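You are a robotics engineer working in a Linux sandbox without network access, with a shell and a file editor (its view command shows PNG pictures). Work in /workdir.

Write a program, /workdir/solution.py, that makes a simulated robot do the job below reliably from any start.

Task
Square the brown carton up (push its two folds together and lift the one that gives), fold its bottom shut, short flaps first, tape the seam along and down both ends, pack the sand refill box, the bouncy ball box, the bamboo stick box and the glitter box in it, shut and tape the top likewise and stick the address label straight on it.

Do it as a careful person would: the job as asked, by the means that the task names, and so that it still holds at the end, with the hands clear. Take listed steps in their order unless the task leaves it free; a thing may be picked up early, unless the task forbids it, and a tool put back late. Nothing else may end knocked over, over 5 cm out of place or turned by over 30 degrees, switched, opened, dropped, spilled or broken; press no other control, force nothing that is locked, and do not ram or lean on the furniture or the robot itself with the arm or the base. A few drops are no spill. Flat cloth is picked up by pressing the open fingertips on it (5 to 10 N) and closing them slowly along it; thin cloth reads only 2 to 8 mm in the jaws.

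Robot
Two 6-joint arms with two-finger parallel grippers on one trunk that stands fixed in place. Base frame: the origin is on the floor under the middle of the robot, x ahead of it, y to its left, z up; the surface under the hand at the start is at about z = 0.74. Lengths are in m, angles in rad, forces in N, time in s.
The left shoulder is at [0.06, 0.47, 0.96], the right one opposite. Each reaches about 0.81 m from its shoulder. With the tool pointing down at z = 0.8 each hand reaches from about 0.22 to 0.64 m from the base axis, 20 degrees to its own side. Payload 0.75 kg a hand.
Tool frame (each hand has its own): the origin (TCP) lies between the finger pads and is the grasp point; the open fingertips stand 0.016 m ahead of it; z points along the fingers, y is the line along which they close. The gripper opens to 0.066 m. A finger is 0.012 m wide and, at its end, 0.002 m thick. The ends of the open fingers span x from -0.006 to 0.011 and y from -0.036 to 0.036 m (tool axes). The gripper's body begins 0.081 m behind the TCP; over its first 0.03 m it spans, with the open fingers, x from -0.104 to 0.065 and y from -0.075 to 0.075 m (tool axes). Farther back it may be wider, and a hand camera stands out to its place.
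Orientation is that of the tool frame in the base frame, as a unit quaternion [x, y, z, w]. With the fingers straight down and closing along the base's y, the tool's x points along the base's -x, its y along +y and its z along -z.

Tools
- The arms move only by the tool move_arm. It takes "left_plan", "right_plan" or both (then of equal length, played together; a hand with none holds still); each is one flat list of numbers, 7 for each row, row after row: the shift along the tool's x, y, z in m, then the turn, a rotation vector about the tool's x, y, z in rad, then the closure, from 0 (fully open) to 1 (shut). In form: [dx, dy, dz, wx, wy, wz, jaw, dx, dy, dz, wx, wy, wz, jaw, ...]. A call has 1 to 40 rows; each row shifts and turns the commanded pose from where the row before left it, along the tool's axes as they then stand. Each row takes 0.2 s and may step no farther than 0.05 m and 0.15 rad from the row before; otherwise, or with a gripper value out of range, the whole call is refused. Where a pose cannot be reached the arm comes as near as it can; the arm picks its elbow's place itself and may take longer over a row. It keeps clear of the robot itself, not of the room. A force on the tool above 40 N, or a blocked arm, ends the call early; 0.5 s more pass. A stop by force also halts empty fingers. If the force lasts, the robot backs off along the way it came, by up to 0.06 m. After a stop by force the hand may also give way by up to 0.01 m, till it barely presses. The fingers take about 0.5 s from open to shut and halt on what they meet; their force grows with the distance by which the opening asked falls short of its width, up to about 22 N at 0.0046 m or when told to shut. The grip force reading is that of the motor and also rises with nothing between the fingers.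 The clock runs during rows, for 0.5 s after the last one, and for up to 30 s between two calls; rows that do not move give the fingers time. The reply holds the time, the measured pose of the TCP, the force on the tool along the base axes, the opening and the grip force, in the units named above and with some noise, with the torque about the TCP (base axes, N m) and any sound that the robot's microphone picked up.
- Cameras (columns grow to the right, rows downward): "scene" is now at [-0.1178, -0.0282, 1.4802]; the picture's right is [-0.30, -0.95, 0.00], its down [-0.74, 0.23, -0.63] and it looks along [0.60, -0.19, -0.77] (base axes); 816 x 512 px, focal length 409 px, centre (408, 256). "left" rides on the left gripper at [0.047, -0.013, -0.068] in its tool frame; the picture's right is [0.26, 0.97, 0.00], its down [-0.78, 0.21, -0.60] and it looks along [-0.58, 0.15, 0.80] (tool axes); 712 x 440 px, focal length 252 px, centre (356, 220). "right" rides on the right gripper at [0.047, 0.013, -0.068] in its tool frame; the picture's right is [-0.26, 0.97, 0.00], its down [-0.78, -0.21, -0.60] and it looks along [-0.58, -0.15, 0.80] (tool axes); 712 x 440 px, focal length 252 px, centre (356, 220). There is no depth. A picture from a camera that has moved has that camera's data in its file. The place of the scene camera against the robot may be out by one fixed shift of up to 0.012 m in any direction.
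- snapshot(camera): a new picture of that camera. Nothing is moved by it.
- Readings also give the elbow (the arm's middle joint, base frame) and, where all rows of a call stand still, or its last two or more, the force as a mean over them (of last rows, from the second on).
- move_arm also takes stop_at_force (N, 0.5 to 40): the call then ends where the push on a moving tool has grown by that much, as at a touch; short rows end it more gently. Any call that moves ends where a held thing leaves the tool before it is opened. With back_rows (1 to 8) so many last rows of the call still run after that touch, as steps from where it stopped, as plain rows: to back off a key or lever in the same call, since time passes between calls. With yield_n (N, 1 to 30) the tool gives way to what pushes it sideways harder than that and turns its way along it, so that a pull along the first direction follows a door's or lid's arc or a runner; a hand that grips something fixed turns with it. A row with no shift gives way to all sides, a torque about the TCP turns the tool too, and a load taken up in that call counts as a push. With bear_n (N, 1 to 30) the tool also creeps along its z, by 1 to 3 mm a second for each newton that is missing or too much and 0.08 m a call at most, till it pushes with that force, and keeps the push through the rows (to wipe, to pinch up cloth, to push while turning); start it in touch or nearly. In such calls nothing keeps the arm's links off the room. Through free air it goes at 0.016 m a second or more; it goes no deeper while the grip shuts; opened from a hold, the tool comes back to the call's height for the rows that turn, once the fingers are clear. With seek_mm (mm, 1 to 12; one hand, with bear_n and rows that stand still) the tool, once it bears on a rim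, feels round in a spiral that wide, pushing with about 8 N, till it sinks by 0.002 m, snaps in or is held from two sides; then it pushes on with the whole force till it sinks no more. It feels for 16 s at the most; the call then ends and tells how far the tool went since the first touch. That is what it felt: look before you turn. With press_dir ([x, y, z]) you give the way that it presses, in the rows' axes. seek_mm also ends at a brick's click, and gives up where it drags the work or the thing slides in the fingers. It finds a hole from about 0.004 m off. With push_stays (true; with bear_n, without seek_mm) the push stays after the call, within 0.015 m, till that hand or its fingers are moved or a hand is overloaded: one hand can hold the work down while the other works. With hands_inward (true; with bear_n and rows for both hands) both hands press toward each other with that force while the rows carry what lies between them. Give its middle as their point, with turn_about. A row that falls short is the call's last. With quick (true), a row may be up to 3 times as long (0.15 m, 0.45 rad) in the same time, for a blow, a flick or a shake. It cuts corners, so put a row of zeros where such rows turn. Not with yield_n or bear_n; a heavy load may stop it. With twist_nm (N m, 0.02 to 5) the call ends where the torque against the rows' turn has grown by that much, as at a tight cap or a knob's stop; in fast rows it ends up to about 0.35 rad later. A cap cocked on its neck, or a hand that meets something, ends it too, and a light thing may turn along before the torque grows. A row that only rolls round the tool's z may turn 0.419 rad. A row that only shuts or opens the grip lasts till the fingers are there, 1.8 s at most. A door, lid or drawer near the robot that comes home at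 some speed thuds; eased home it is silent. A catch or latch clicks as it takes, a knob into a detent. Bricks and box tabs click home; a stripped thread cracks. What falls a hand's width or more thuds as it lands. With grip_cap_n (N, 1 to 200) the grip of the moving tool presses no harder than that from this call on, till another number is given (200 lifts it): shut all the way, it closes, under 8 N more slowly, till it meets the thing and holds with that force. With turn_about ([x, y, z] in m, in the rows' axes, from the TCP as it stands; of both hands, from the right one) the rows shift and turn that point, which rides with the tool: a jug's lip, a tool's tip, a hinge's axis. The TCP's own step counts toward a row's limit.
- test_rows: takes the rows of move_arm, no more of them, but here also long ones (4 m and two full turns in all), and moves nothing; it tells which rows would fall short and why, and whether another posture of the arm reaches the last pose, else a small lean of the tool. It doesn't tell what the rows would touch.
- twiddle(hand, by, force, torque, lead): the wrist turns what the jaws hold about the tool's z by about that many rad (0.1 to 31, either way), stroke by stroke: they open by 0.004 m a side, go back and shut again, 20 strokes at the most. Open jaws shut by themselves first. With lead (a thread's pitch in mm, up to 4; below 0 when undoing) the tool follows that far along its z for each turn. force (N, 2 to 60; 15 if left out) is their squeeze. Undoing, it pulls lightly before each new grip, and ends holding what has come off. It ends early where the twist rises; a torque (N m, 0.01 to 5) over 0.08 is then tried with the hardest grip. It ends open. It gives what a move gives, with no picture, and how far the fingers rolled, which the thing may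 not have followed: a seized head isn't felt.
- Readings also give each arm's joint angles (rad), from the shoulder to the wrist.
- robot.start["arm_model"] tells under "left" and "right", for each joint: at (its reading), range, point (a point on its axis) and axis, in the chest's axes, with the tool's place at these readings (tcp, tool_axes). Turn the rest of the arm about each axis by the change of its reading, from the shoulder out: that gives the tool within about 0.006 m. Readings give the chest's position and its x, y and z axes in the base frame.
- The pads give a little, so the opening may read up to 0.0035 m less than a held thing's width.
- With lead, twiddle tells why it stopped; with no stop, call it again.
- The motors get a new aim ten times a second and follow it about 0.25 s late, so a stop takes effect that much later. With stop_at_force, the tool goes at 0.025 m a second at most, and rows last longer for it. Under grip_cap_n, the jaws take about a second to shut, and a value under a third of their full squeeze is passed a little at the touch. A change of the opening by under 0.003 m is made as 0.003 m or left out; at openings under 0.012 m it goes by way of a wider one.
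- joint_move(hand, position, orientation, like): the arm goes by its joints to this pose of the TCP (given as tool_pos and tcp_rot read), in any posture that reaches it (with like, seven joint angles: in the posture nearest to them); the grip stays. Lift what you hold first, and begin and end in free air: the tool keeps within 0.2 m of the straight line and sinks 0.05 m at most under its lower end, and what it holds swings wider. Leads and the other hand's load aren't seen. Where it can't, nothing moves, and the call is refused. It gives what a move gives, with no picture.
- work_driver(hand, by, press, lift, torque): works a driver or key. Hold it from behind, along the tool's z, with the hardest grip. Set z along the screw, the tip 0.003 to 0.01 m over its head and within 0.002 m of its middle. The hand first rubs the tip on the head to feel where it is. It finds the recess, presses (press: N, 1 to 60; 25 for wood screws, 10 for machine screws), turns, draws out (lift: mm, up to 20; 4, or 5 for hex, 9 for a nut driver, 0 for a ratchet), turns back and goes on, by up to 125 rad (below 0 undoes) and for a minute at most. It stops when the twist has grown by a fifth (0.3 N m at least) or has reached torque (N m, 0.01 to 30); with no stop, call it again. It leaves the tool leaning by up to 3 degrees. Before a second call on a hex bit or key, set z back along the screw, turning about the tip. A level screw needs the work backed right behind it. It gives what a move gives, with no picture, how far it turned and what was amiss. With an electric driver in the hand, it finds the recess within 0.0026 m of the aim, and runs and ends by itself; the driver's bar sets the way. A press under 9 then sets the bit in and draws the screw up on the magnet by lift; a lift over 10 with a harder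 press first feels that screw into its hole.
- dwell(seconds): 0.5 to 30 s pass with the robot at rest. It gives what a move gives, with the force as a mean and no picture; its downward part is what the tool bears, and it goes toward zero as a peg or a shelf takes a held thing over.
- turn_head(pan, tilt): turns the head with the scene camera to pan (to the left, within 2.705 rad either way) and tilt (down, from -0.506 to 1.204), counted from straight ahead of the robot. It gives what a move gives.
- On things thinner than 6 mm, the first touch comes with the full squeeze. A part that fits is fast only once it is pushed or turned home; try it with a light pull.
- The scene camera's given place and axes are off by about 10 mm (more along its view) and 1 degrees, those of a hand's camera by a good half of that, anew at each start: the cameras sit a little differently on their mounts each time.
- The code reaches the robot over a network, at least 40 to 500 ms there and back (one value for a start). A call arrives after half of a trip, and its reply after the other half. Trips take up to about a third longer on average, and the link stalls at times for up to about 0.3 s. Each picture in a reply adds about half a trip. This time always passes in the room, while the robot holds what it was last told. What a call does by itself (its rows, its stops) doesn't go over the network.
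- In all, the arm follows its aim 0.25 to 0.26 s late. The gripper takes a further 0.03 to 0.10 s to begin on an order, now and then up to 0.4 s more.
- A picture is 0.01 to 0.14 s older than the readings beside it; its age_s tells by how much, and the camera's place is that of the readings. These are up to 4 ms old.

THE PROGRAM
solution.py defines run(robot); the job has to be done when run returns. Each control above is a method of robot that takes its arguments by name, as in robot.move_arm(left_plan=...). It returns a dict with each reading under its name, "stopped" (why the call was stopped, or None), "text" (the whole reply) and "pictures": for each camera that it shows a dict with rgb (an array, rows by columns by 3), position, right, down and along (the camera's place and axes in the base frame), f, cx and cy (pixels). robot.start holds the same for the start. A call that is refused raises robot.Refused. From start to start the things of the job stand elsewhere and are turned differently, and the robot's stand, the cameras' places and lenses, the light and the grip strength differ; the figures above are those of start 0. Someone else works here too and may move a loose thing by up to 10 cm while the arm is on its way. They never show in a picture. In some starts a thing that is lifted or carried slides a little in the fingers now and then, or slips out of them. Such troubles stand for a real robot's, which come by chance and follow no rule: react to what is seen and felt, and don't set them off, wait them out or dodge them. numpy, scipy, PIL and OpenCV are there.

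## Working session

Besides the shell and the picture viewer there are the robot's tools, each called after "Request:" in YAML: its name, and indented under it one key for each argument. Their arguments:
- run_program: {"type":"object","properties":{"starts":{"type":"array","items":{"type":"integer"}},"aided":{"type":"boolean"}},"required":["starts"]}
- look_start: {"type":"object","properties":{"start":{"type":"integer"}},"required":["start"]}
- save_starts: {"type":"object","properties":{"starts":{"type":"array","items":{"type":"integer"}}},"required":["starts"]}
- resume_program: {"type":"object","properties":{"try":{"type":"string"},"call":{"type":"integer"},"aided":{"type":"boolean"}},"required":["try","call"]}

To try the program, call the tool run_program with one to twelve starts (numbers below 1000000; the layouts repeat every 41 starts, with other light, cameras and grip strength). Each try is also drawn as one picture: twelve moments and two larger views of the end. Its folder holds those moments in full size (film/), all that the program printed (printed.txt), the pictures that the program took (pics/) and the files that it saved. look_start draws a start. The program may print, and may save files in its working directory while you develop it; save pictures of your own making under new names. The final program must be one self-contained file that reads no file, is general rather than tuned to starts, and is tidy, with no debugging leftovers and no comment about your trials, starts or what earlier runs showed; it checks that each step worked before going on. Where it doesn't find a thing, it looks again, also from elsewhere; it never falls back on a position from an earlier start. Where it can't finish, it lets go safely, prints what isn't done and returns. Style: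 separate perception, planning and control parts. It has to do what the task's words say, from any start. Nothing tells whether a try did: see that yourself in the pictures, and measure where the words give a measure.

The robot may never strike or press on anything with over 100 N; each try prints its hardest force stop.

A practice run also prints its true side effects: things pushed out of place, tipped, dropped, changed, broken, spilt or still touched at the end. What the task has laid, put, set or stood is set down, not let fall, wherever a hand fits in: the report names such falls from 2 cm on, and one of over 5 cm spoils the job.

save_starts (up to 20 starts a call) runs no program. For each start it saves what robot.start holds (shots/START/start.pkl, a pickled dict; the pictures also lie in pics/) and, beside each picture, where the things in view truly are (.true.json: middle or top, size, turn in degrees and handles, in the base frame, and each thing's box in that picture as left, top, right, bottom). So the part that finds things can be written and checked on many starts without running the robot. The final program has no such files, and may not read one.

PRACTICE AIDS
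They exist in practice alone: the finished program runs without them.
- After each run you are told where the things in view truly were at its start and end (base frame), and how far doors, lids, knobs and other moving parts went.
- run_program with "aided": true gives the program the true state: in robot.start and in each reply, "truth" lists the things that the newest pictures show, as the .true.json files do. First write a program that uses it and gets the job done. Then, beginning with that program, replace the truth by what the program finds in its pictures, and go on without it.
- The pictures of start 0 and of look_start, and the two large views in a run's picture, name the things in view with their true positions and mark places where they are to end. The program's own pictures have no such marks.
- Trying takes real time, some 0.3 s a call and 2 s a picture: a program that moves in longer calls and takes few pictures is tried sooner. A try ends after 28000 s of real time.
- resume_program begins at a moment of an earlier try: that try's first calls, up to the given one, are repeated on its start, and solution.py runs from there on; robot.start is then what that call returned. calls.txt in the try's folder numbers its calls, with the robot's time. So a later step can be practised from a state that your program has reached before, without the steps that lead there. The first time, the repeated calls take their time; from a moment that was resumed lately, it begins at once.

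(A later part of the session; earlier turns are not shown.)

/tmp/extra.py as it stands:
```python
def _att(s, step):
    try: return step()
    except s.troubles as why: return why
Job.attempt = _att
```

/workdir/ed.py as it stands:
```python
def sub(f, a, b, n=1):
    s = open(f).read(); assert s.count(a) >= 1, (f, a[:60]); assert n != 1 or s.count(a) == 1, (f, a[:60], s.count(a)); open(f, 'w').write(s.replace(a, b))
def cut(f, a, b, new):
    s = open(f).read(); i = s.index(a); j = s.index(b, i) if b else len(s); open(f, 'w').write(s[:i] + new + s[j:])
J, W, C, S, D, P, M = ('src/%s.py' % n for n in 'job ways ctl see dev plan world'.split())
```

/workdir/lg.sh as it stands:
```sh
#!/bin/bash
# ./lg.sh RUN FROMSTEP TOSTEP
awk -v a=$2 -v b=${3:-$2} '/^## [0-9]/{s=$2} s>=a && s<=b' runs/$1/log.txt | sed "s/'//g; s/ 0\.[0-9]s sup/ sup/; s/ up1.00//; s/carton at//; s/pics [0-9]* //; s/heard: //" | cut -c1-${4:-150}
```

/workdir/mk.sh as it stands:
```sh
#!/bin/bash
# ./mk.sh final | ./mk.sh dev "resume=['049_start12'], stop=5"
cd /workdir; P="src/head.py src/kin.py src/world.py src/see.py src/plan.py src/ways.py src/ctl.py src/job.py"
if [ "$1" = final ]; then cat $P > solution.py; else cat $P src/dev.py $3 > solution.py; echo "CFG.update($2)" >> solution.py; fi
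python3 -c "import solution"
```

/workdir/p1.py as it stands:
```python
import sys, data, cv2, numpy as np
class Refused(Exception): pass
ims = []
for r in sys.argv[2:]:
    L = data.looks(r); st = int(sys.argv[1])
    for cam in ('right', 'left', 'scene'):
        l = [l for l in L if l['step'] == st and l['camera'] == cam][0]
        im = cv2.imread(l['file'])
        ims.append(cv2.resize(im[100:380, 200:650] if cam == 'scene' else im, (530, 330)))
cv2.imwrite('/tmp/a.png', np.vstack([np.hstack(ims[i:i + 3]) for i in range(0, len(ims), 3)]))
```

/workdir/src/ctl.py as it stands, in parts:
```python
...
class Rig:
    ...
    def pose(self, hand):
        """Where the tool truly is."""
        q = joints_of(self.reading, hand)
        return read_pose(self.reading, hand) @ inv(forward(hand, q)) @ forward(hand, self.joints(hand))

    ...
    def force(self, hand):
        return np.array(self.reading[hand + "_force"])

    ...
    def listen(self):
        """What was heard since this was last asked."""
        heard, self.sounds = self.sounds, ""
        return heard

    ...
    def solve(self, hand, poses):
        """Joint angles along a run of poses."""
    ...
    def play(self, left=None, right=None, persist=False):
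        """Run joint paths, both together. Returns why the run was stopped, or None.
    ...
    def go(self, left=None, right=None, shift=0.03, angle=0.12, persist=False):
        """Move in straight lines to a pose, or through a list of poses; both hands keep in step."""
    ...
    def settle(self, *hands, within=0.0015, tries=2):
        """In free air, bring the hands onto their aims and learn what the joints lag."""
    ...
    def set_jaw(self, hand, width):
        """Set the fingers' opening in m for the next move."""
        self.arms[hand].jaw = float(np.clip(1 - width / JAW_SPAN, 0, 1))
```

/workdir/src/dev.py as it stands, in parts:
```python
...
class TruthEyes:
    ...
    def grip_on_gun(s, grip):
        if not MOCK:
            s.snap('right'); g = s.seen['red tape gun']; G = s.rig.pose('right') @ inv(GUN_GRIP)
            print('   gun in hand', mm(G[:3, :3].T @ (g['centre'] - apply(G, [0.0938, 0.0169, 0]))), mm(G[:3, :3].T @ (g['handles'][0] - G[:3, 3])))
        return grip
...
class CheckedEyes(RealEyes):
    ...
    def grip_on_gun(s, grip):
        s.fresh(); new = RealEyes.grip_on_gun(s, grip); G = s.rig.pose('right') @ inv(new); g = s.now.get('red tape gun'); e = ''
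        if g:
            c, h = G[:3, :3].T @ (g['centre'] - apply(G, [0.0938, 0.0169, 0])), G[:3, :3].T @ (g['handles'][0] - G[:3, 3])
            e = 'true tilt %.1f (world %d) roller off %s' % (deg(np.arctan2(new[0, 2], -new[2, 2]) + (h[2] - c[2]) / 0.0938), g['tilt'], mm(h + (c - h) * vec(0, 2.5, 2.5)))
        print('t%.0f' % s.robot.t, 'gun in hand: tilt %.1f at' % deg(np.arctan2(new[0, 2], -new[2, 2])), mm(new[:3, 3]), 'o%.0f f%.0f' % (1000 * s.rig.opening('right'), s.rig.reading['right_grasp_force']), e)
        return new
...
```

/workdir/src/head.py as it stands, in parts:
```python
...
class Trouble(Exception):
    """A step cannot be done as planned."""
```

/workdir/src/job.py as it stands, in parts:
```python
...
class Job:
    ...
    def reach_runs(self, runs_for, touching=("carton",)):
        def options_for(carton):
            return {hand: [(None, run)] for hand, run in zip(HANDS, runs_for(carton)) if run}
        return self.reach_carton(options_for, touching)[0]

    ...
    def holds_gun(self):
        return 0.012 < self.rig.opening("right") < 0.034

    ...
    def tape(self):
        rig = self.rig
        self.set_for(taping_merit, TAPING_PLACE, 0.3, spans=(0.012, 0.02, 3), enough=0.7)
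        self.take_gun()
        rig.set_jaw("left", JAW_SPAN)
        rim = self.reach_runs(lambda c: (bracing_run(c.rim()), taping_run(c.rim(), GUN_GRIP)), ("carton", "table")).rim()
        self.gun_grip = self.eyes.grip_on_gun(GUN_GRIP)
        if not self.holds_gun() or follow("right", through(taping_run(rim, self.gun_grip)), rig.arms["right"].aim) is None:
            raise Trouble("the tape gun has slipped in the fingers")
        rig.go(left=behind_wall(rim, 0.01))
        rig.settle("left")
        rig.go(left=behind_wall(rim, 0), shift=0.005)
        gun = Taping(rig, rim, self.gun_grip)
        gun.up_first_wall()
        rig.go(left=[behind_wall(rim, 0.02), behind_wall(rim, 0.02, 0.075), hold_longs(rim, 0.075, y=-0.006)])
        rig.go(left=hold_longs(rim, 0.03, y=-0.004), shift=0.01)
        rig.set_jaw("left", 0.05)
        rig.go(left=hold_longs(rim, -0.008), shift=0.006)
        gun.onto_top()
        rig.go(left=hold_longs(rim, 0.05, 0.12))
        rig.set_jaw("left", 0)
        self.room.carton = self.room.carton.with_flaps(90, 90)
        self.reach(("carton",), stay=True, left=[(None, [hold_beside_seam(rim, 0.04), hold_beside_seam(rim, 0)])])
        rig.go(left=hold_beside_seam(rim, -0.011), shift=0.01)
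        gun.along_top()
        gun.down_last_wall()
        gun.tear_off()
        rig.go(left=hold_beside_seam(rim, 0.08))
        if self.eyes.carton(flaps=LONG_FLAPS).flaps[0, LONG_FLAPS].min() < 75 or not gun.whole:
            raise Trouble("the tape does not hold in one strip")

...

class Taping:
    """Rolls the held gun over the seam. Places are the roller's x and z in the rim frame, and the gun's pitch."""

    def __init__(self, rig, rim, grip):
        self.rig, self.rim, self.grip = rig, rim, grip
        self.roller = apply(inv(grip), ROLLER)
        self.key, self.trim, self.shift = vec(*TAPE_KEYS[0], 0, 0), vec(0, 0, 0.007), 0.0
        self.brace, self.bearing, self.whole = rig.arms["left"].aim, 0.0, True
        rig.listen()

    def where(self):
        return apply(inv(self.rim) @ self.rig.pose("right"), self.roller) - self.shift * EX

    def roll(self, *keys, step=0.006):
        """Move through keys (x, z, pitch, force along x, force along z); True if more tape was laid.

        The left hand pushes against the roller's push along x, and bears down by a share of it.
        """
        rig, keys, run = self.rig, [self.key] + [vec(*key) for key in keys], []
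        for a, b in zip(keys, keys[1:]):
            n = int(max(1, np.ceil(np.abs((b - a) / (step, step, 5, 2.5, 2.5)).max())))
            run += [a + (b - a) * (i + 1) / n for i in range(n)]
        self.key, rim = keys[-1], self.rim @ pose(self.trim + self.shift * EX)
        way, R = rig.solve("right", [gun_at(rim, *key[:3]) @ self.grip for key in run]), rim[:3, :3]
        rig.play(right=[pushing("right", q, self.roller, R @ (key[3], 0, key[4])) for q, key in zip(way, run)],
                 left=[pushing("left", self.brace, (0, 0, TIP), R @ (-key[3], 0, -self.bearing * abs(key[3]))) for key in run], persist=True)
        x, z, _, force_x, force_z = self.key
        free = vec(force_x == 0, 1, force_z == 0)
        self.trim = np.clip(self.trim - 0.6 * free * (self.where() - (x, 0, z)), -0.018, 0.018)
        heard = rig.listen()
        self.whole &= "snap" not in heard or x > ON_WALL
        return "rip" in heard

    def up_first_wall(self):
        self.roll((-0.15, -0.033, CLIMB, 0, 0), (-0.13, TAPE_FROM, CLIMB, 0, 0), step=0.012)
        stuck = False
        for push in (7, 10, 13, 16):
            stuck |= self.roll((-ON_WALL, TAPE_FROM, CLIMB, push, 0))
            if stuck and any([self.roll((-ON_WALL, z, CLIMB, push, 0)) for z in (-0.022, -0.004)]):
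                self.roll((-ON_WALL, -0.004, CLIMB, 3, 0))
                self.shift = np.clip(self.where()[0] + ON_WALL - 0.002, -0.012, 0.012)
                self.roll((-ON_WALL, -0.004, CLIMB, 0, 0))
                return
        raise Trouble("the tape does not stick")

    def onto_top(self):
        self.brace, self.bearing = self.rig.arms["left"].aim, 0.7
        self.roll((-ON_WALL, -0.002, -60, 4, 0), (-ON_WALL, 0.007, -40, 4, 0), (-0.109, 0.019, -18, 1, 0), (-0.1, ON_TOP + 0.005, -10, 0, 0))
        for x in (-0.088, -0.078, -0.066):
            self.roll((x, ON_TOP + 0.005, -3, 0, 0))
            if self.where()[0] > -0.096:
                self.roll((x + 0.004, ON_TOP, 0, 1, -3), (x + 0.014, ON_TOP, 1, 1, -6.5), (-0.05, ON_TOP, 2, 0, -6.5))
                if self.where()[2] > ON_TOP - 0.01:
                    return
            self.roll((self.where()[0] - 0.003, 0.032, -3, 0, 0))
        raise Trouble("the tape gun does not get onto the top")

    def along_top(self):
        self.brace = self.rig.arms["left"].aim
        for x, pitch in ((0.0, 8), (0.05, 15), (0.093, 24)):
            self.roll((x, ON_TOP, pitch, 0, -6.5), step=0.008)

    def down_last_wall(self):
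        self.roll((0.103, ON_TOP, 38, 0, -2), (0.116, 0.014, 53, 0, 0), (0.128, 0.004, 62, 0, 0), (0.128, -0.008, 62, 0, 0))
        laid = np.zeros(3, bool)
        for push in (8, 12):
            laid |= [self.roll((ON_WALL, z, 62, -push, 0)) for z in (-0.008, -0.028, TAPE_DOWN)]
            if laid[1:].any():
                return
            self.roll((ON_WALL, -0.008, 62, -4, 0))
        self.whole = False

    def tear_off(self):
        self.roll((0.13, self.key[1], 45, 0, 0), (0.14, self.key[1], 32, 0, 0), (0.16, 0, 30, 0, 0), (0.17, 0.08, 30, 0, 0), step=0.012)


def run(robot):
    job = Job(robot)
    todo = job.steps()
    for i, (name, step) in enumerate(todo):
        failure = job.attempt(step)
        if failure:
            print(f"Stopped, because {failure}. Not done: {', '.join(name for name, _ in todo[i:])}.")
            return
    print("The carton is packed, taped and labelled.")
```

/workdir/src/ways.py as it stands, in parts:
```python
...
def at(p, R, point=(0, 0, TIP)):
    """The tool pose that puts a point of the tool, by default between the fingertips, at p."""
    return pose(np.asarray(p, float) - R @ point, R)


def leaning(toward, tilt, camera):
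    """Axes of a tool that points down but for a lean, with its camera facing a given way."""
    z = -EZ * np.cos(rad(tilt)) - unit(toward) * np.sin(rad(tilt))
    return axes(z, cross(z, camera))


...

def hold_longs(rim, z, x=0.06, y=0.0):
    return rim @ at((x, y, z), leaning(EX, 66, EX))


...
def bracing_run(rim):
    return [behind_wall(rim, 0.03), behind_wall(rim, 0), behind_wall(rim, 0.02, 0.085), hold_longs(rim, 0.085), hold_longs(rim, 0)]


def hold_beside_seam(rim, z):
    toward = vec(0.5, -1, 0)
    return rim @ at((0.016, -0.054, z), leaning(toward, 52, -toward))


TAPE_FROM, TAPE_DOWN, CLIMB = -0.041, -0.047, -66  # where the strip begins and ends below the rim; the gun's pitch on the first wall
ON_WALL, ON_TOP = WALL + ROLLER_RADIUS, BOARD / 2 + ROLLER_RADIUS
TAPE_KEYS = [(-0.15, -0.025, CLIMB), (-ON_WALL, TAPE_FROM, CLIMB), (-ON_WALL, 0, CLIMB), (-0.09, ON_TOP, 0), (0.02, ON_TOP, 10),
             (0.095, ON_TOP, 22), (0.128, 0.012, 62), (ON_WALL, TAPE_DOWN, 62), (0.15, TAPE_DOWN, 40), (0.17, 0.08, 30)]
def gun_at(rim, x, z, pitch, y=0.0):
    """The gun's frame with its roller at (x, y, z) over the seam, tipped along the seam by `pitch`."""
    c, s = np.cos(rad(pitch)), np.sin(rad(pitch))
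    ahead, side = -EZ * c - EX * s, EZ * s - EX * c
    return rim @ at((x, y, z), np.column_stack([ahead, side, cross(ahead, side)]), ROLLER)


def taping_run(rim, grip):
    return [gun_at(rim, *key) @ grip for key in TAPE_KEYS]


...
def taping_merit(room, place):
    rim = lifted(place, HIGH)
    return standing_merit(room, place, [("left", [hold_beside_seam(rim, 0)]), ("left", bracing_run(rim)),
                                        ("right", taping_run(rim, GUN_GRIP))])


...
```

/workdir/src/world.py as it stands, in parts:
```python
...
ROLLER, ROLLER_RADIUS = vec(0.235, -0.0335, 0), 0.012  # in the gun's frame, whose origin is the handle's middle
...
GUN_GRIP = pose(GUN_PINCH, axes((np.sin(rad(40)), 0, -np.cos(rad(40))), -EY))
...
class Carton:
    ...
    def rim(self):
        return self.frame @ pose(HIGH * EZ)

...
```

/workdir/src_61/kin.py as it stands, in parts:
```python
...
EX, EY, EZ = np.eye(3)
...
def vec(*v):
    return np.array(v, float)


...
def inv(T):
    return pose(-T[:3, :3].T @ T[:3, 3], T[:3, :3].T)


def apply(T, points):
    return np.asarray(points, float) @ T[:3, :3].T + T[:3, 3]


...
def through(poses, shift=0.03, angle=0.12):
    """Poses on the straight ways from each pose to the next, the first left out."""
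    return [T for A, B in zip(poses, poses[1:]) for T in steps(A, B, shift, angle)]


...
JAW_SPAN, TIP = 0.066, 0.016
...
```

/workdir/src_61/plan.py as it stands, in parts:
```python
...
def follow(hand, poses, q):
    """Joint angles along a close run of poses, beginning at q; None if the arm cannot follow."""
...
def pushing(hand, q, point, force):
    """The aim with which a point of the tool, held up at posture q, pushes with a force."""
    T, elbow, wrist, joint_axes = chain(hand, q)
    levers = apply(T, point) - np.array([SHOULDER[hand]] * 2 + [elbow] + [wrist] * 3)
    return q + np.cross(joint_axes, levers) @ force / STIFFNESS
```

Request:
resume_program:
  try: "070_start2"
  call: 228
  aided: true

```text
start 2: the program ran to its end; ended at 396 s after 45 calls; force stops 0; side effects: order carton back bottom is still touched; order carton front bottom is still touched; order gun is still touched; order sand is still touched; order sticks is still touched; order balls is still touched; picture: runs/071_start2/film.png
truly, at the start (base frame, m): brown carton middle [0.412, -0.105, 0.742], turned -88.0 degrees; sand refill box middle [0.318, 0.062, 0.758], turned -174.0 degrees; brown carton inside top [0.367, -0.106, 0.813], turned -88.0 degrees; bouncy ball box middle [0.434, 0.172, 0.757], turned -14.0 degrees; bamboo stick box middle [0.302, 0.164, 0.755], turned -118.0 degrees; glitter box middle [0.577, -0.014, 0.756], turned 128.0 degrees; address label middle [0.59, 0.136, 0.815], turned -58.0 degrees; brown carton left bottom flap middle [0.328, -0.078, 0.748], turned to 0.0 degrees (shut 90.0, open 0.0); brown carton front bottom flap middle [0.325, -0.108, 0.742], turned to 0.0 degrees (shut 90.0, open 0.0); brown carton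 back bottom flap middle [0.331, -0.248, 0.751], turned to 0.0 degrees (shut 90.0, open 0.0); brown carton left wall middle [0.41, -0.074, 0.748], turned to 2.0 degrees (shut 90.0, open 0.0); brown carton back wall middle [0.418, -0.244, 0.751], turned to 178.0 degrees (shut 90.0, open 0.0); brown carton left top flap middle [0.493, -0.071, 0.748], turned to 0.0 degrees (shut 90.0, open 0.0); label feeder middle [0.612, 0.149, 0.777], turned -58.0 degrees; brown carton front top flap middle [0.498, -0.101, 0.742], turned to 0.0 degrees (shut 90.0, open 0.0); brown carton back top flap middle [0.504, -0.241, 0.751], turned to 0.0 degrees (shut 90.0, open 0.0)
truly, at the end (base frame, m): brown carton middle [0.313, -0.177, 0.866], turned -48.0 degrees; sand refill box middle [-0.022, -0.054, 0.851], turned 90.0 degrees; brown carton inside top [0.365, -0.128, 0.91], turned -48.0 degrees; bouncy ball box middle [-0.024, 0.034, 0.85], turned 90.0 degrees; bamboo stick box middle [0.076, -0.057, 0.848], turned 90.0 degrees; glitter box middle [0.079, 0.037, 0.849], turned -91.0 degrees; address label middle [0.59, 0.136, 0.815], turned -58.0 degrees; brown carton left bottom flap middle [0.321, -0.078, 0.909], turned to 90.0 degrees (shut 90.0, open 0.0); brown carton left wall middle [0.298, -0.053, 0.861], turned to 90.1 degrees (shut 90.0, open 0.0); red tape gun middle [0.547, -0.321, 0.918], turned 131.0 degrees; brown carton back bottom flap middle [0.391, -0.103, 0.916], turned to 90.3 degrees (shut 90.0, open 0.0); brown carton front bottom flap middle [0.338, -0.152, 0.916], turned to 90.3 degrees (shut 90.0, open 0.0); brown carton back wall middle [0.42, -0.081, 0.866], turned to 89.9 degrees (shut 90.0, open 0.0); brown carton right bottom flap middle [0.409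, -0.177, 0.915], turned to 90.0 degrees (shut 90.0, open 0.0); brown carton left top flap middle [0.301, -0.056, 0.779], turned to -0.0 degrees (shut 90.0, open 0.0); brown carton back top flap middle [0.422, -0.084, 0.779], turned to 0.7 degrees (shut 90.0, open 0.0)
truly, parts that move: brown carton left bottom flap turns from 90 (shut) to 0 (open) degrees: 0 at the start, 0 to 103.1 on the way, 90 at the end; brown carton front bottom flap turns from 90 (shut) to 0 (open) degrees: 0 at the start, -2.8 to 90.3 on the way, 90.3 at the end; brown carton back bottom flap turns from 90 (shut) to 0 (open) degrees: 0 at the start, -1.2 to 90.3 on the way, 90.3 at the end; brown carton left wall turns from 90 (shut) to 0 (open) degrees: 2 at the start, 2 to 92.6 on the way, 90.1 at the end; brown carton back wall turns from 90 (shut) to 0 (open) degrees: 178 at the start, 87.4 to 178 on the way, 89.9 at the end; brown carton left top flap turns from 90 (shut) to 0 (open) degrees: 0 at the start, 0 to 0 on the way, -0 at the end; brown carton front top flap turns from 90 (shut) to 0 (open) degrees: 0 at the start, 0 to 2.9 on the way, 0.6 at the end; brown carton back top flap turns from 90 (shut) to 0 (open) degrees: 0 at the start, -0.2 to 2.5 on the way, 0.7 at the end
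```

```bash
cd /workdir && ./lg.sh 071_start2 6 9 260
```

```text
## 6 tape the bottom: t329 call 228 real 0
t340 sr sup0.86 gun moved [1 -3 0]0.3 err [13 1 0]0.5
t358 sl sup0.78 [374 -130 861] yaw131 th92 fl[88 52 89 36] err [9 3 -1]0.4 th-0 [-4 0 -0 0] 
t358 gun in hand: tilt 40.3 at [45 0 3] o22 f33 true tilt 41.3 (world 91) roller off [0 0 8]
t364 roll [-130 -41] [-66 0 0] at [-136 3 -48] sh0 defl [-6 3 -14] [-0 -2 -2] False
A
t366 roll [-116 -20] [-66 9 0] at [-113 5 -21] sh0 defl [-18 0 -17] [0 2 -3] False
t368 roll [-125 -41] [-66 0 0] at [-129 -4 -40] sh0 defl [-8 1 -11] [-1 -2 -2] False
B 5
t368 roll [-125 -41] [-66 0 0] at [-125 -1 -39] sh0 defl [-6 1 -9] [-1 -2 -3] False
t370 roll [-116 -35] [-66 9 0] at [-112 5 -36] sh0 defl [-18 0 -15] [3 0 -7] False
t371 roll [-125 -41] [-66 0 0] at [-125 -5 -40] sh0 defl [-7 -0 -10] [0 -1 -3] False
B -5
t372 roll [-125 -41] [-66 0 0] at [-124 0 -45] sh0 defl [-5 2 -14] [1 -1 -4] False
t374 roll [-116 -35] [-66 9 0] at [-111 5 -35] sh0 defl [-18 -1 -17] [2 0 -7] False
t375 roll [-125 -41] [-66 0 0] at [-125 -4 -40] sh0 defl [-6 1 -11] [-1 -1 -3] False
B 10
t376 roll [-125 -41] [-66 0 0] at [-124 -2 -39] sh0 defl [-5 0 -10] [-1 -1 -3] False
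t378 roll [-116 -35] [-66 9 0] at [-112 5 -39] sh0 defl [-17 2 -20] [3 2 -7] False
t379 roll [-125 -41] [-66 0 0] at [-126 -3 -39] sh0 defl [-7 1 -11] [-0 -2 -3] False
B -10
t381 roll [-125 -41] [-66 0 0] at [-125 1 -42] sh0 defl [-6 3 -13] [1 -2 -3] False
t382 roll [-116 -35] [-66 9 0] at [-111 4 -35] sh0 defl [-18 -1 -17] [2 0 -8] False
t384 roll [-125 -41] [-66 0 0] at [-125 -4 -39] sh0 defl [-6 1 -11] [-0 -1 -3] False
C
t391 roll [-116 -41] [-66 6 0] at [-111 1 -42] sh0 defl [-12 -0 -15] [-9 1 34] False
t392 roll [-116 -41] [-66 9 0] at [-109 2 -39] sh0 defl [-16 -1 -14] [-10 1 40] False
t393 roll [-116 -41] [-66 12 0] at [-108 2 -37] sh0 defl [-21 -3 -13] [-11 1 46] False
   t394.0 rip
t394 roll [-116 -28] [-66 12 0] at [-105 3 -30] sh0 defl [-18 -1 -16] [-11 1 46] True
   t395.0 rip
t395 roll [-116 -16] [-66 12 0] at [-104 2 -16] sh0 defl [-17 1 -15] [-11 1 46] True
t396 roll [-116 -4] [-66 12 0] at [-104 1 -5] sh0 defl [-17 1 -16] [-11 1 46] False
!! TROUBLE t396 tape the bottom end of test [_stop:2695]
```

```bash
cd /workdir && ls runs/071_start2/pics | head; grep -n "def gun_shapes" -A22 src/see.py
```

```text
265_right.json
265_right.png
269_scene.json
269_scene.png
270_right.json
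270_right.png
281_scene.json
281_scene.png
282_left.json
282_left.png
310:def gun_shapes(frame):
311-    return [(colour, apply(frame, parts)) for colour, parts in GUN_SHAPES]
312-
313-
314-def gun_model(frame):
315-    return Model(lambda x: level(x[0], x[1], GUN_Z, x[2]) @ pose(-ROLL), gun_shapes, numbers(frame @ pose(ROLL)), PLACE_SPREAD)
316-
317-
318-def held_gun_model(frame):
319-    """The gun as it may have slid and turned in the fingers."""
320-    return Model(lambda x: frame @ pose(GUN_PINCH) @ twist(x) @ pose(-GUN_PINCH), gun_shapes, np.zeros(6),
321-                 (0.005, 0.001, 0.004, 0.015, 0.1, 0.015))
322-
323-
324-def label_model(frame):
325-    corners = CORNERS[None, ::2] * LABEL_HALF
326-    return Model(lambda x: level(x[0], x[1], frame[2, 3], wrap(x[2], np.pi)), lambda T: [("white", apply(T, corners))],
327-                 numbers(frame), PLACE_SPREAD)
328-
329-
330-def box_model(name, box):
331-    return Model(lambda x: Box(level(x[0], x[1], box.frame[2, 3], x[2]), box.size),
332-                 lambda b: [(BOX_COLOURS[name], b.corners()[None])], numbers(box.frame), PLACE_SPREAD)
```

View /workdir/runs/071_start2/film.png

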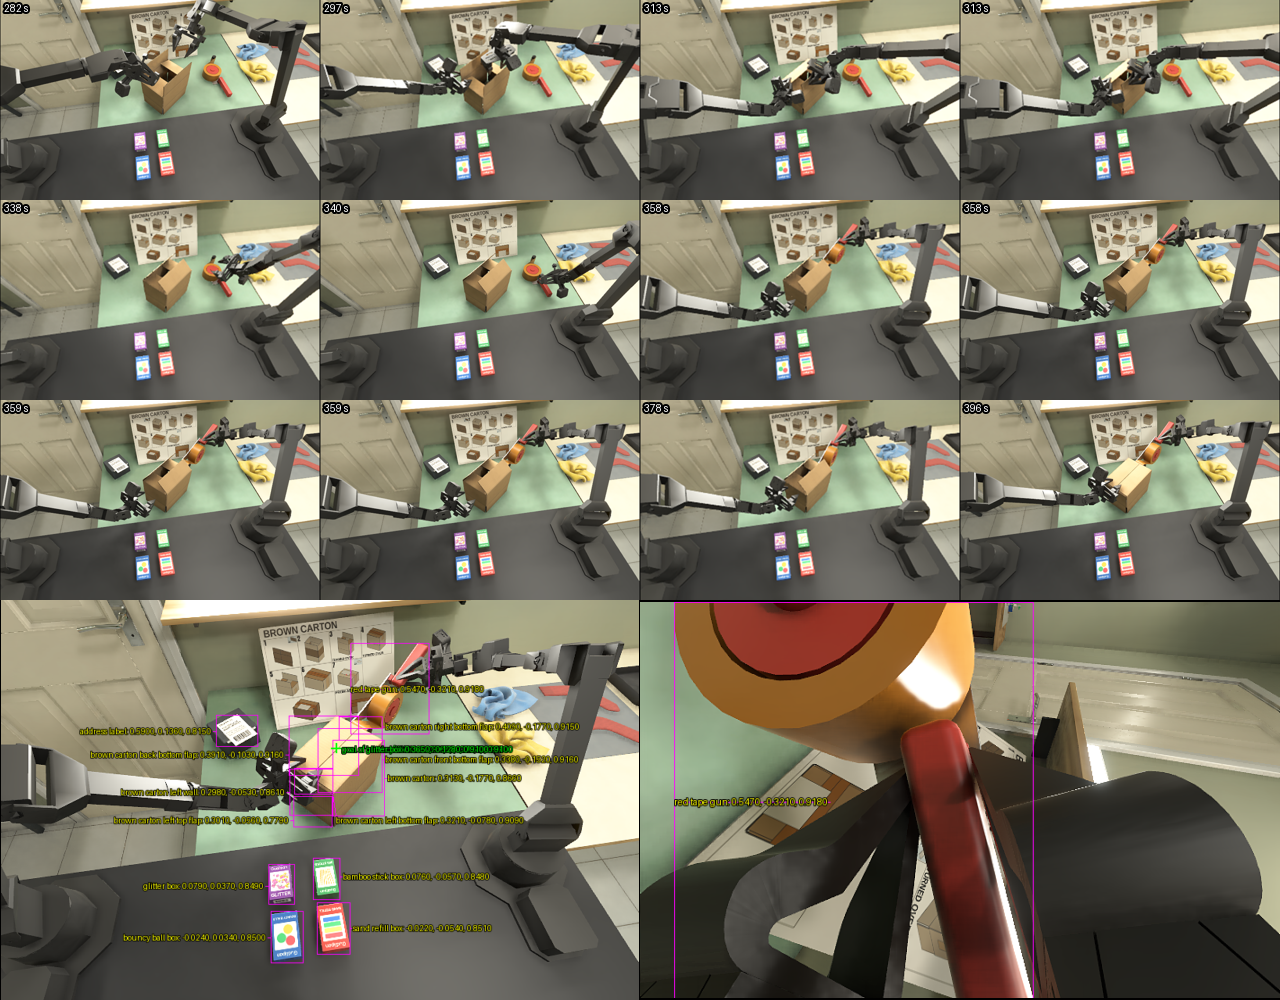

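```bash
cd /workdir && python3 - <<'E'
from ed import *
cut(W, "def hold_longs(", "def hold_beside_seam(", '''def hold_longs(rim, z, x=0.048, y=0.0):
    return rim @ at((x, y, z), leaning(EX, 66, EX))


def holding_run(rim):
    """The left hand's open fingertips from above the long flaps down onto them."""
    return [hold_longs(rim, 0.085, 0.06, -0.006), hold_longs(rim, 0.03, 0.055, -0.004), hold_longs(rim, 0.004)]


''')
sub(W, "-0.041, -0.047, -66", "-0.042, -0.047, -63")
sub(W, '("left", bracing_run(rim))', '("left", holding_run(rim))')
cut(J, "        rim = self.reach_runs(lambda c: (bracing_run", "        gun.onto_top()", '''        rim = self.reach_runs(lambda c: (holding_run(c.rim()), taping_run(c.rim(), GUN_GRIP)), ("carton", "table")).rim()
        self.gun_grip = self.eyes.grip_on_gun(GUN_GRIP)
        if not self.holds_gun() or follow("right", through(taping_run(rim, self.gun_grip)), rig.arms["right"].aim) is None:
            raise Trouble("the tape gun has slipped in the fingers")
        above, touching, down = holding_run(rim)
        rig.go(left=above)
        rig.settle("left")
        rig.go(left=touching, shift=0.01)
        rig.set_jaw("left", 0.05)
        rig.go(left=down, shift=0.006)
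        gun = Taping(rig, rim, self.gun_grip)
        gun.up_first_wall()
''')
sub(J, "        rig.go(left=hold_longs(rim, 0.05, 0.12))\n", "        gun.bear(0)\n        rig.go(left=hold_longs(rim, 0.05, 0.12))\n")
sub(J, "rig.go(left=hold_beside_seam(rim, -0.011), shift=0.01)", "rig.go(left=hold_beside_seam(rim, 0.003), shift=0.01)")
sub(J, "        rig.go(left=hold_beside_seam(rim, 0.08))", "        gun.bear(0)\n        rig.go(left=hold_beside_seam(rim, 0.08))")
cut(J, "class Taping:", "def run(robot):", '''class Taping:
    """Rolls the held gun over the seam while the left hand holds the carton down.

    Places are the roller's x and z in the rim frame, and the gun's pitch.
    """

    def __init__(self, rig, rim, grip):
        self.rig, self.rim, self.grip = rig, rim, grip
        self.roller = apply(inv(grip), ROLLER)
        self.key, self.trim, self.shift = vec(*TAPE_KEYS[0], 0, 0), vec(0, 0, 0.007), 0.0
        self.brace, self.bearing, self.whole = None, 0.0, True
        rig.listen()

    def where(self):
        return apply(inv(self.rim) @ self.rig.pose("right"), self.roller) - self.shift * EX

    def holding(self, down, against=0.0):
        return pushing("left", self.brace, (0, 0, TIP), self.rim[:3, :3] @ (-0.7 * against, 0, -down))

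    def bear(self, force):
        """Have the left hand bear down with another force."""
        if self.bearing == 0:
            self.brace = self.rig.arms["left"].aim
        self.rig.play(left=[self.holding(f) for f in np.linspace(self.bearing, force, 5)[1:]], persist=True)
        self.bearing = force

    def roll(self, *keys, step=0.006):
        """Move through keys (x, z, pitch, force along x, force along z); returns how often tape was heard to unroll."""
        rig, keys, run = self.rig, [self.key] + [vec(*key) for key in keys], []
        for a, b in zip(keys, keys[1:]):
            n = int(max(1, np.ceil(np.abs((b - a) / (step, step, 5, 2.5, 2.5)).max())))
            run += [a + (b - a) * (i + 1) / n for i in range(n)]
        self.key, rim = keys[-1], self.rim @ pose(self.trim + self.shift * EX)
        way, R = rig.solve("right", [gun_at(rim, *key[:3]) @ self.grip for key in run]), rim[:3, :3]
        rig.play(right=[pushing("right", q, self.roller, R @ (key[3], 0, key[4])) for q, key in zip(way, run)],
                 left=[self.holding(self.bearing, key[3]) for key in run], persist=True)
        x, z, _, force_x, force_z = self.key
        free = vec(force_x == 0, 1, force_z == 0)
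        self.trim = np.clip(self.trim - 0.6 * free * (self.where() - (x, 0, z)), -0.018, 0.018)
        heard = rig.listen()
        self.whole &= "snap" not in heard or x > ON_WALL
        return heard.count("rip")

    def up_first_wall(self):
        self.bear(19)
        self.roll((-0.15, -0.033, CLIMB, 0, 0), step=0.012)
        rips = 0
        for push in (9.5, 12, 15):
            self.roll((-0.126, TAPE_FROM, CLIMB, 0, 0), step=0.012)
            rips += sum(self.roll((-ON_WALL, z, CLIMB, push, 0), step=0.005) for z in (TAPE_FROM, -0.029, -0.016, -0.002))
            self.roll((-ON_WALL, -0.002, CLIMB, 3, 0))
            self.shift += np.clip(self.where()[0] + ON_WALL - 0.002, -0.008, 0.008)
            if rips >= 2:
                return
        if not rips:
            raise Trouble("the tape does not stick")

    def onto_top(self):
        self.roll((-ON_WALL, 0.002, -55, 5, 0), (-ON_WALL, 0.008, -40, 4, 0), (-0.109, 0.019, -18, 1, 0), (-0.1, ON_TOP + 0.005, -10, 0, 0))
        for x in (-0.092, -0.08, -0.066):
            self.roll((x, ON_TOP + 0.005, -3, 0, 0))
            if self.where()[0] > -0.1:
                self.roll((x + 0.003, ON_TOP, 0, 1, -3), (x + 0.006, ON_TOP, 1, 1, -7.5), (-0.045, ON_TOP, 2, 0, -7.5))
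                if self.where()[2] > ON_TOP - 0.01:
                    return
            self.roll((self.where()[0] - 0.003, 0.032, -3, 0, 0))
        raise Trouble("the tape gun does not get onto the top")

    def along_top(self):
        self.bear(8)
        for x, pitch in ((0.0, 8), (0.05, 15), (0.096, 24)):
            self.roll((x, ON_TOP, pitch, 0, -7.5), step=0.008)

    def down_last_wall(self):
        self.bear(15)
        self.roll((0.103, ON_TOP, 38, 0, -2), (0.116, 0.014, 53, 0, 0), (0.126, 0.004, 62, 0, 0), (0.126, -0.004, 62, 0, 0))
        rips = 0
        for push in (9, 12):
            self.roll((ON_WALL, -0.004, 62, -push, 0))
            rips += sum(self.roll((ON_WALL, z, 62, -push, 0), step=0.005) for z in (-0.018, -0.032, TAPE_DOWN))
            if rips >= 2:
                return
            self.roll((ON_WALL, TAPE_DOWN, 62, -2, 0), (ON_WALL, -0.004, 62, -2, 0), step=0.01)
        self.whole &= rips > 0

    def tear_off(self):
        self.roll((0.13, self.key[1], 45, 0, 0), (0.14, self.key[1], 32, 0, 0), (0.16, 0, 30, 0, 0), (0.17, 0.08, 30, 0, 0), step=0.012)


''')
E
./mk.sh dev "truth=True"; timeout 250 python3 mock.py 2 | tail -5 | cut -c1-600; grep -n "rip" mock.py;  ./mk.sh dev "resume=['070_start2'],stop=9,rescue=True,watch=900" /tmp/extra.py
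```

```text
2 t 762 
9:        s.start=pickle.load(open(f'shots/{n}/start.pkl','rb')); s.t=0; s.o=dict(s.start,text='heard: rip',stopped=None,pictures={}); s.n=0
```

Request:
resume_program:
  try: "070_start2"
  call: 228
  aided: true

```text
start 2: the program ran to its end; ended at 463 s after 74 calls; force stops 0; side effects: order sand is still touched; order sticks is still touched; order balls is still touched; order glitter is still touched; picture: runs/072_start2/film.png
truly, at the start (base frame, m): brown carton middle [0.412, -0.105, 0.742], turned -88.0 degrees; sand refill box middle [0.318, 0.062, 0.758], turned -174.0 degrees; brown carton inside top [0.367, -0.106, 0.813], turned -88.0 degrees; bouncy ball box middle [0.434, 0.172, 0.757], turned -14.0 degrees; bamboo stick box middle [0.302, 0.164, 0.755], turned -118.0 degrees; glitter box middle [0.577, -0.014, 0.756], turned 128.0 degrees; address label middle [0.59, 0.136, 0.815], turned -58.0 degrees; brown carton left bottom flap middle [0.328, -0.078, 0.748], turned to 0.0 degrees (shut 90.0, open 0.0); brown carton front bottom flap middle [0.325, -0.108, 0.742], turned to 0.0 degrees (shut 90.0, open 0.0); brown carton back bottom flap middle [0.331, -0.248, 0.751], turned to 0.0 degrees (shut 90.0, open 0.0); brown carton left wall middle [0.41, -0.074, 0.748], turned to 2.0 degrees (shut 90.0, open 0.0); brown carton back wall middle [0.418, -0.244, 0.751], turned to 178.0 degrees (shut 90.0, open 0.0); brown carton left top flap middle [0.493, -0.071, 0.748], turned to 0.0 degrees (shut 90.0, open 0.0); label feeder middle [0.612, 0.149, 0.777], turned -58.0 degrees; brown carton front top flap middle [0.498, -0.101, 0.742], turned to 0.0 degrees (shut 90.0, open 0.0);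 brown carton back top flap middle [0.504, -0.241, 0.751], turned to 0.0 degrees (shut 90.0, open 0.0)
truly, at the end (base frame, m): brown carton middle [0.449, -0.067, 0.792], turned -75.0 degrees; sand refill box middle [-0.022, -0.054, 0.851], turned 90.0 degrees; bouncy ball box middle [-0.024, 0.034, 0.85], turned 90.0 degrees; bamboo stick box middle [0.076, -0.057, 0.848], turned 90.0 degrees; glitter box middle [0.079, 0.037, 0.849], turned -91.0 degrees; address label middle [0.59, 0.136, 0.815], turned -58.0 degrees; brown carton left wall middle [0.353, 0.013, 0.792], turned to 90.2 degrees (shut 90.0, open 0.0); brown carton left top flap middle [0.353, 0.013, 0.875], turned to -0.0 degrees (shut 90.0, open 0.0); brown carton right wall middle [0.406, -0.184, 0.792], turned to 90.2 degrees (shut 90.0, open 0.0); brown carton right top flap middle [0.406, -0.184, 0.875], turned to -0.0 degrees (shut 90.0, open 0.0); brown carton left bottom flap middle [0.363, -0.022, 0.746], turned to 89.9 degrees (shut 90.0, open 0.0); brown carton right bottom flap middle [0.397, -0.15, 0.746], turned to 89.9 degrees (shut 90.0, open 0.0); brown carton back wall middle [0.31, -0.104, 0.792], turned to 89.8 degrees (shut 90.0, open 0.0); brown carton back top flap middle [0.31, -0.104, 0.879], turned to 0.0 degrees (shut 90.0, open 0.0); brown carton front top flap middle [0.449, -0.068, 0.879], turned to 1.4 degrees (shut 90.0, open 0.0); brown carton front bottom flap middle [0.415, -0.077, 0.742], turned to 90.2 degrees (shut 90.0, open 0.0)
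truly, parts that move: brown carton left bottom flap turns from 90 (shut) to 0 (open) degrees: 0 at the start, 0 to 90 on the way, 89.9 at the end; brown carton front bottom flap turns from 90 (shut) to 0 (open) degrees: 0 at the start, 0 to 90.3 on the way, 90.2 at the end; brown carton back bottom flap turns from 90 (shut) to 0 (open) degrees: 0 at the start, 0 to 90.4 on the way, 90.2 at the end; brown carton left wall turns from 90 (shut) to 0 (open) degrees: 2 at the start, 2 to 92.4 on the way, 90.2 at the end; brown carton back wall turns from 90 (shut) to 0 (open) degrees: 178 at the start, 87.6 to 178 on the way, 89.8 at the end; brown carton left top flap turns from 90 (shut) to 0 (open) degrees: 0 at the start, 0 to 0 on the way, -0 at the end; brown carton front top flap turns from 90 (shut) to 0 (open) degrees: 0 at the start, 0 to 1.7 on the way, 1.4 at the end; brown carton back top flap turns from 90 (shut) to 0 (open) degrees: 0 at the start, 0 to 0.8 on the way, 0 at the end
```

```bash
cd /workdir && ./lg.sh 072_start2 6 10 200; python3 p1.py 8 072_start2
```

```text
## 6 tape the bottom: t329 call 228 real 0
t340 sr sup0.86 gun moved [1 -3 0]0.3 err [13 1 0]0.5
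t357 sl sup0.84 [374 -130 861] yaw131 th92 fl[88 52 89 36] err [8 4 -1]0.3 th-0 [-2 -2 -3 -1] 
t357 gun in hand: tilt 38.1 at [47 -0 3] o22 f33 true tilt 39.5 (world 90) roller off [0 0 6]
t366 roll [-150 -33] [-63 0 0] at [-155 1 -38] sh0 defl [-5 1 -12] [-16 -1 60] 0
t368 roll [-126 -42] [-63 0 0] at [-129 -0 -44] sh0 defl [-6 0 -12] [-16 -1 60] 0
   t368.9 rip
t369 roll [-116 -42] [-63 10 0] at [-112 5 -37] sh0 defl [-20 -2 -12] [-15 2 56] 1
   t370.2 rip
t370 roll [-116 -29] [-63 10 0] at [-112 2 -31] sh0 defl [-19 -2 -16] [-15 1 56] 1
t371 roll [-116 -16] [-63 10 0] at [-112 1 -17] sh0 defl [-19 -2 -17] [-15 1 56] 0
   t372.6 rip
t373 roll [-116 -2] [-63 10 0] at [-111 0 -2] sh0 defl [-18 -2 -16] [-15 1 56] 1
t374 roll [-116 -2] [-63 3 0] at [-112 -3 -1] sh0 defl [-7 0 -11] [-17 -1 58] 0
t377 roll [-100 19] [-10 0 0] at [-103 -3 24] sh1 defl [-7 -0 -4] [-17 -1 59] 0
t378 roll [-92 19] [-3 0 0] at [-93 -3 23] sh1 defl [-7 -2 -2] [-17 -0 59] 0
   t380.9 rip, rip
t381 roll [-45 14] [2 0 -8] at [-44 4 11] sh1 defl [-4 -8 10] [-16 1 60] 2
   t394.6 rip
t395 roll [0 14] [8 0 -8] at [0 1 12] sh1 defl [-4 -7 10] [-5 3 23] 1
   t396.6 rip
t397 roll [50 14] [15 0 -8] at [54 -2 12] sh1 defl [-2 -8 10] [-5 3 24] 1
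   t398.4 rip
t398 roll [96 14] [24 0 -8] at [108 2 5] sh1 defl [5 -4 3] [-5 3 23] 1
t402 roll [126 -4] [62 0 0] at [126 -6 -7] sh1 defl [4 -4 -7] [-8 4 42] 0
   t403.8 rip
t404 roll [116 -4] [62 -9 0] at [105 2 5] sh1 defl [15 -4 -5] [-10 3 45] 1
   t405.0 rip
t405 roll [116 -18] [62 -9 0] at [105 2 -15] sh1 defl [15 -3 -6] [-10 4 45] 1
t406 roll [116 -32] [62 -9 0] at [105 1 -31] sh1 defl [16 -3 -6] [-10 4 45] 0
   t407.5 rip
t408 roll [116 -47] [62 -9 0] at [106 0 -47] sh1 defl [16 -3 -6] [-10 4 45] 1
   t411.7 snap
t412 roll [170 80] [30 0 0] at [170 -4 75] sh1 defl [3 -2 -3] [-8 4 43] 0
t414 sl sup0.84 [370 -133 861] yaw131 th90 fl[90 90 90 90] err [8 5 -1]0.4 th0 [-0 -2 0 -2] 
## 7 put the tape gun back: t414 call 279 real 177
t430 sr sup0.86 gun moved [-1 -11 0]14.2 err [13 2 0]0.7
## 8 turn the carton over: t430 call 285 real 201
t445 sl sup0.91 [370 -133 861] yaw131 th90 fl[90 90 90 90] err [9 3 -1]0.5 th-0 [-0 -3 0 -2] 
t462 slr sup0.86 [380 -86 793] yaw105 th90 fl[-0 0 -0 1] err [7 4 -0]0.5 th-1 [2 2 1 -0] 
## 9 spread the top flaps: t462 call 302 real 245
```

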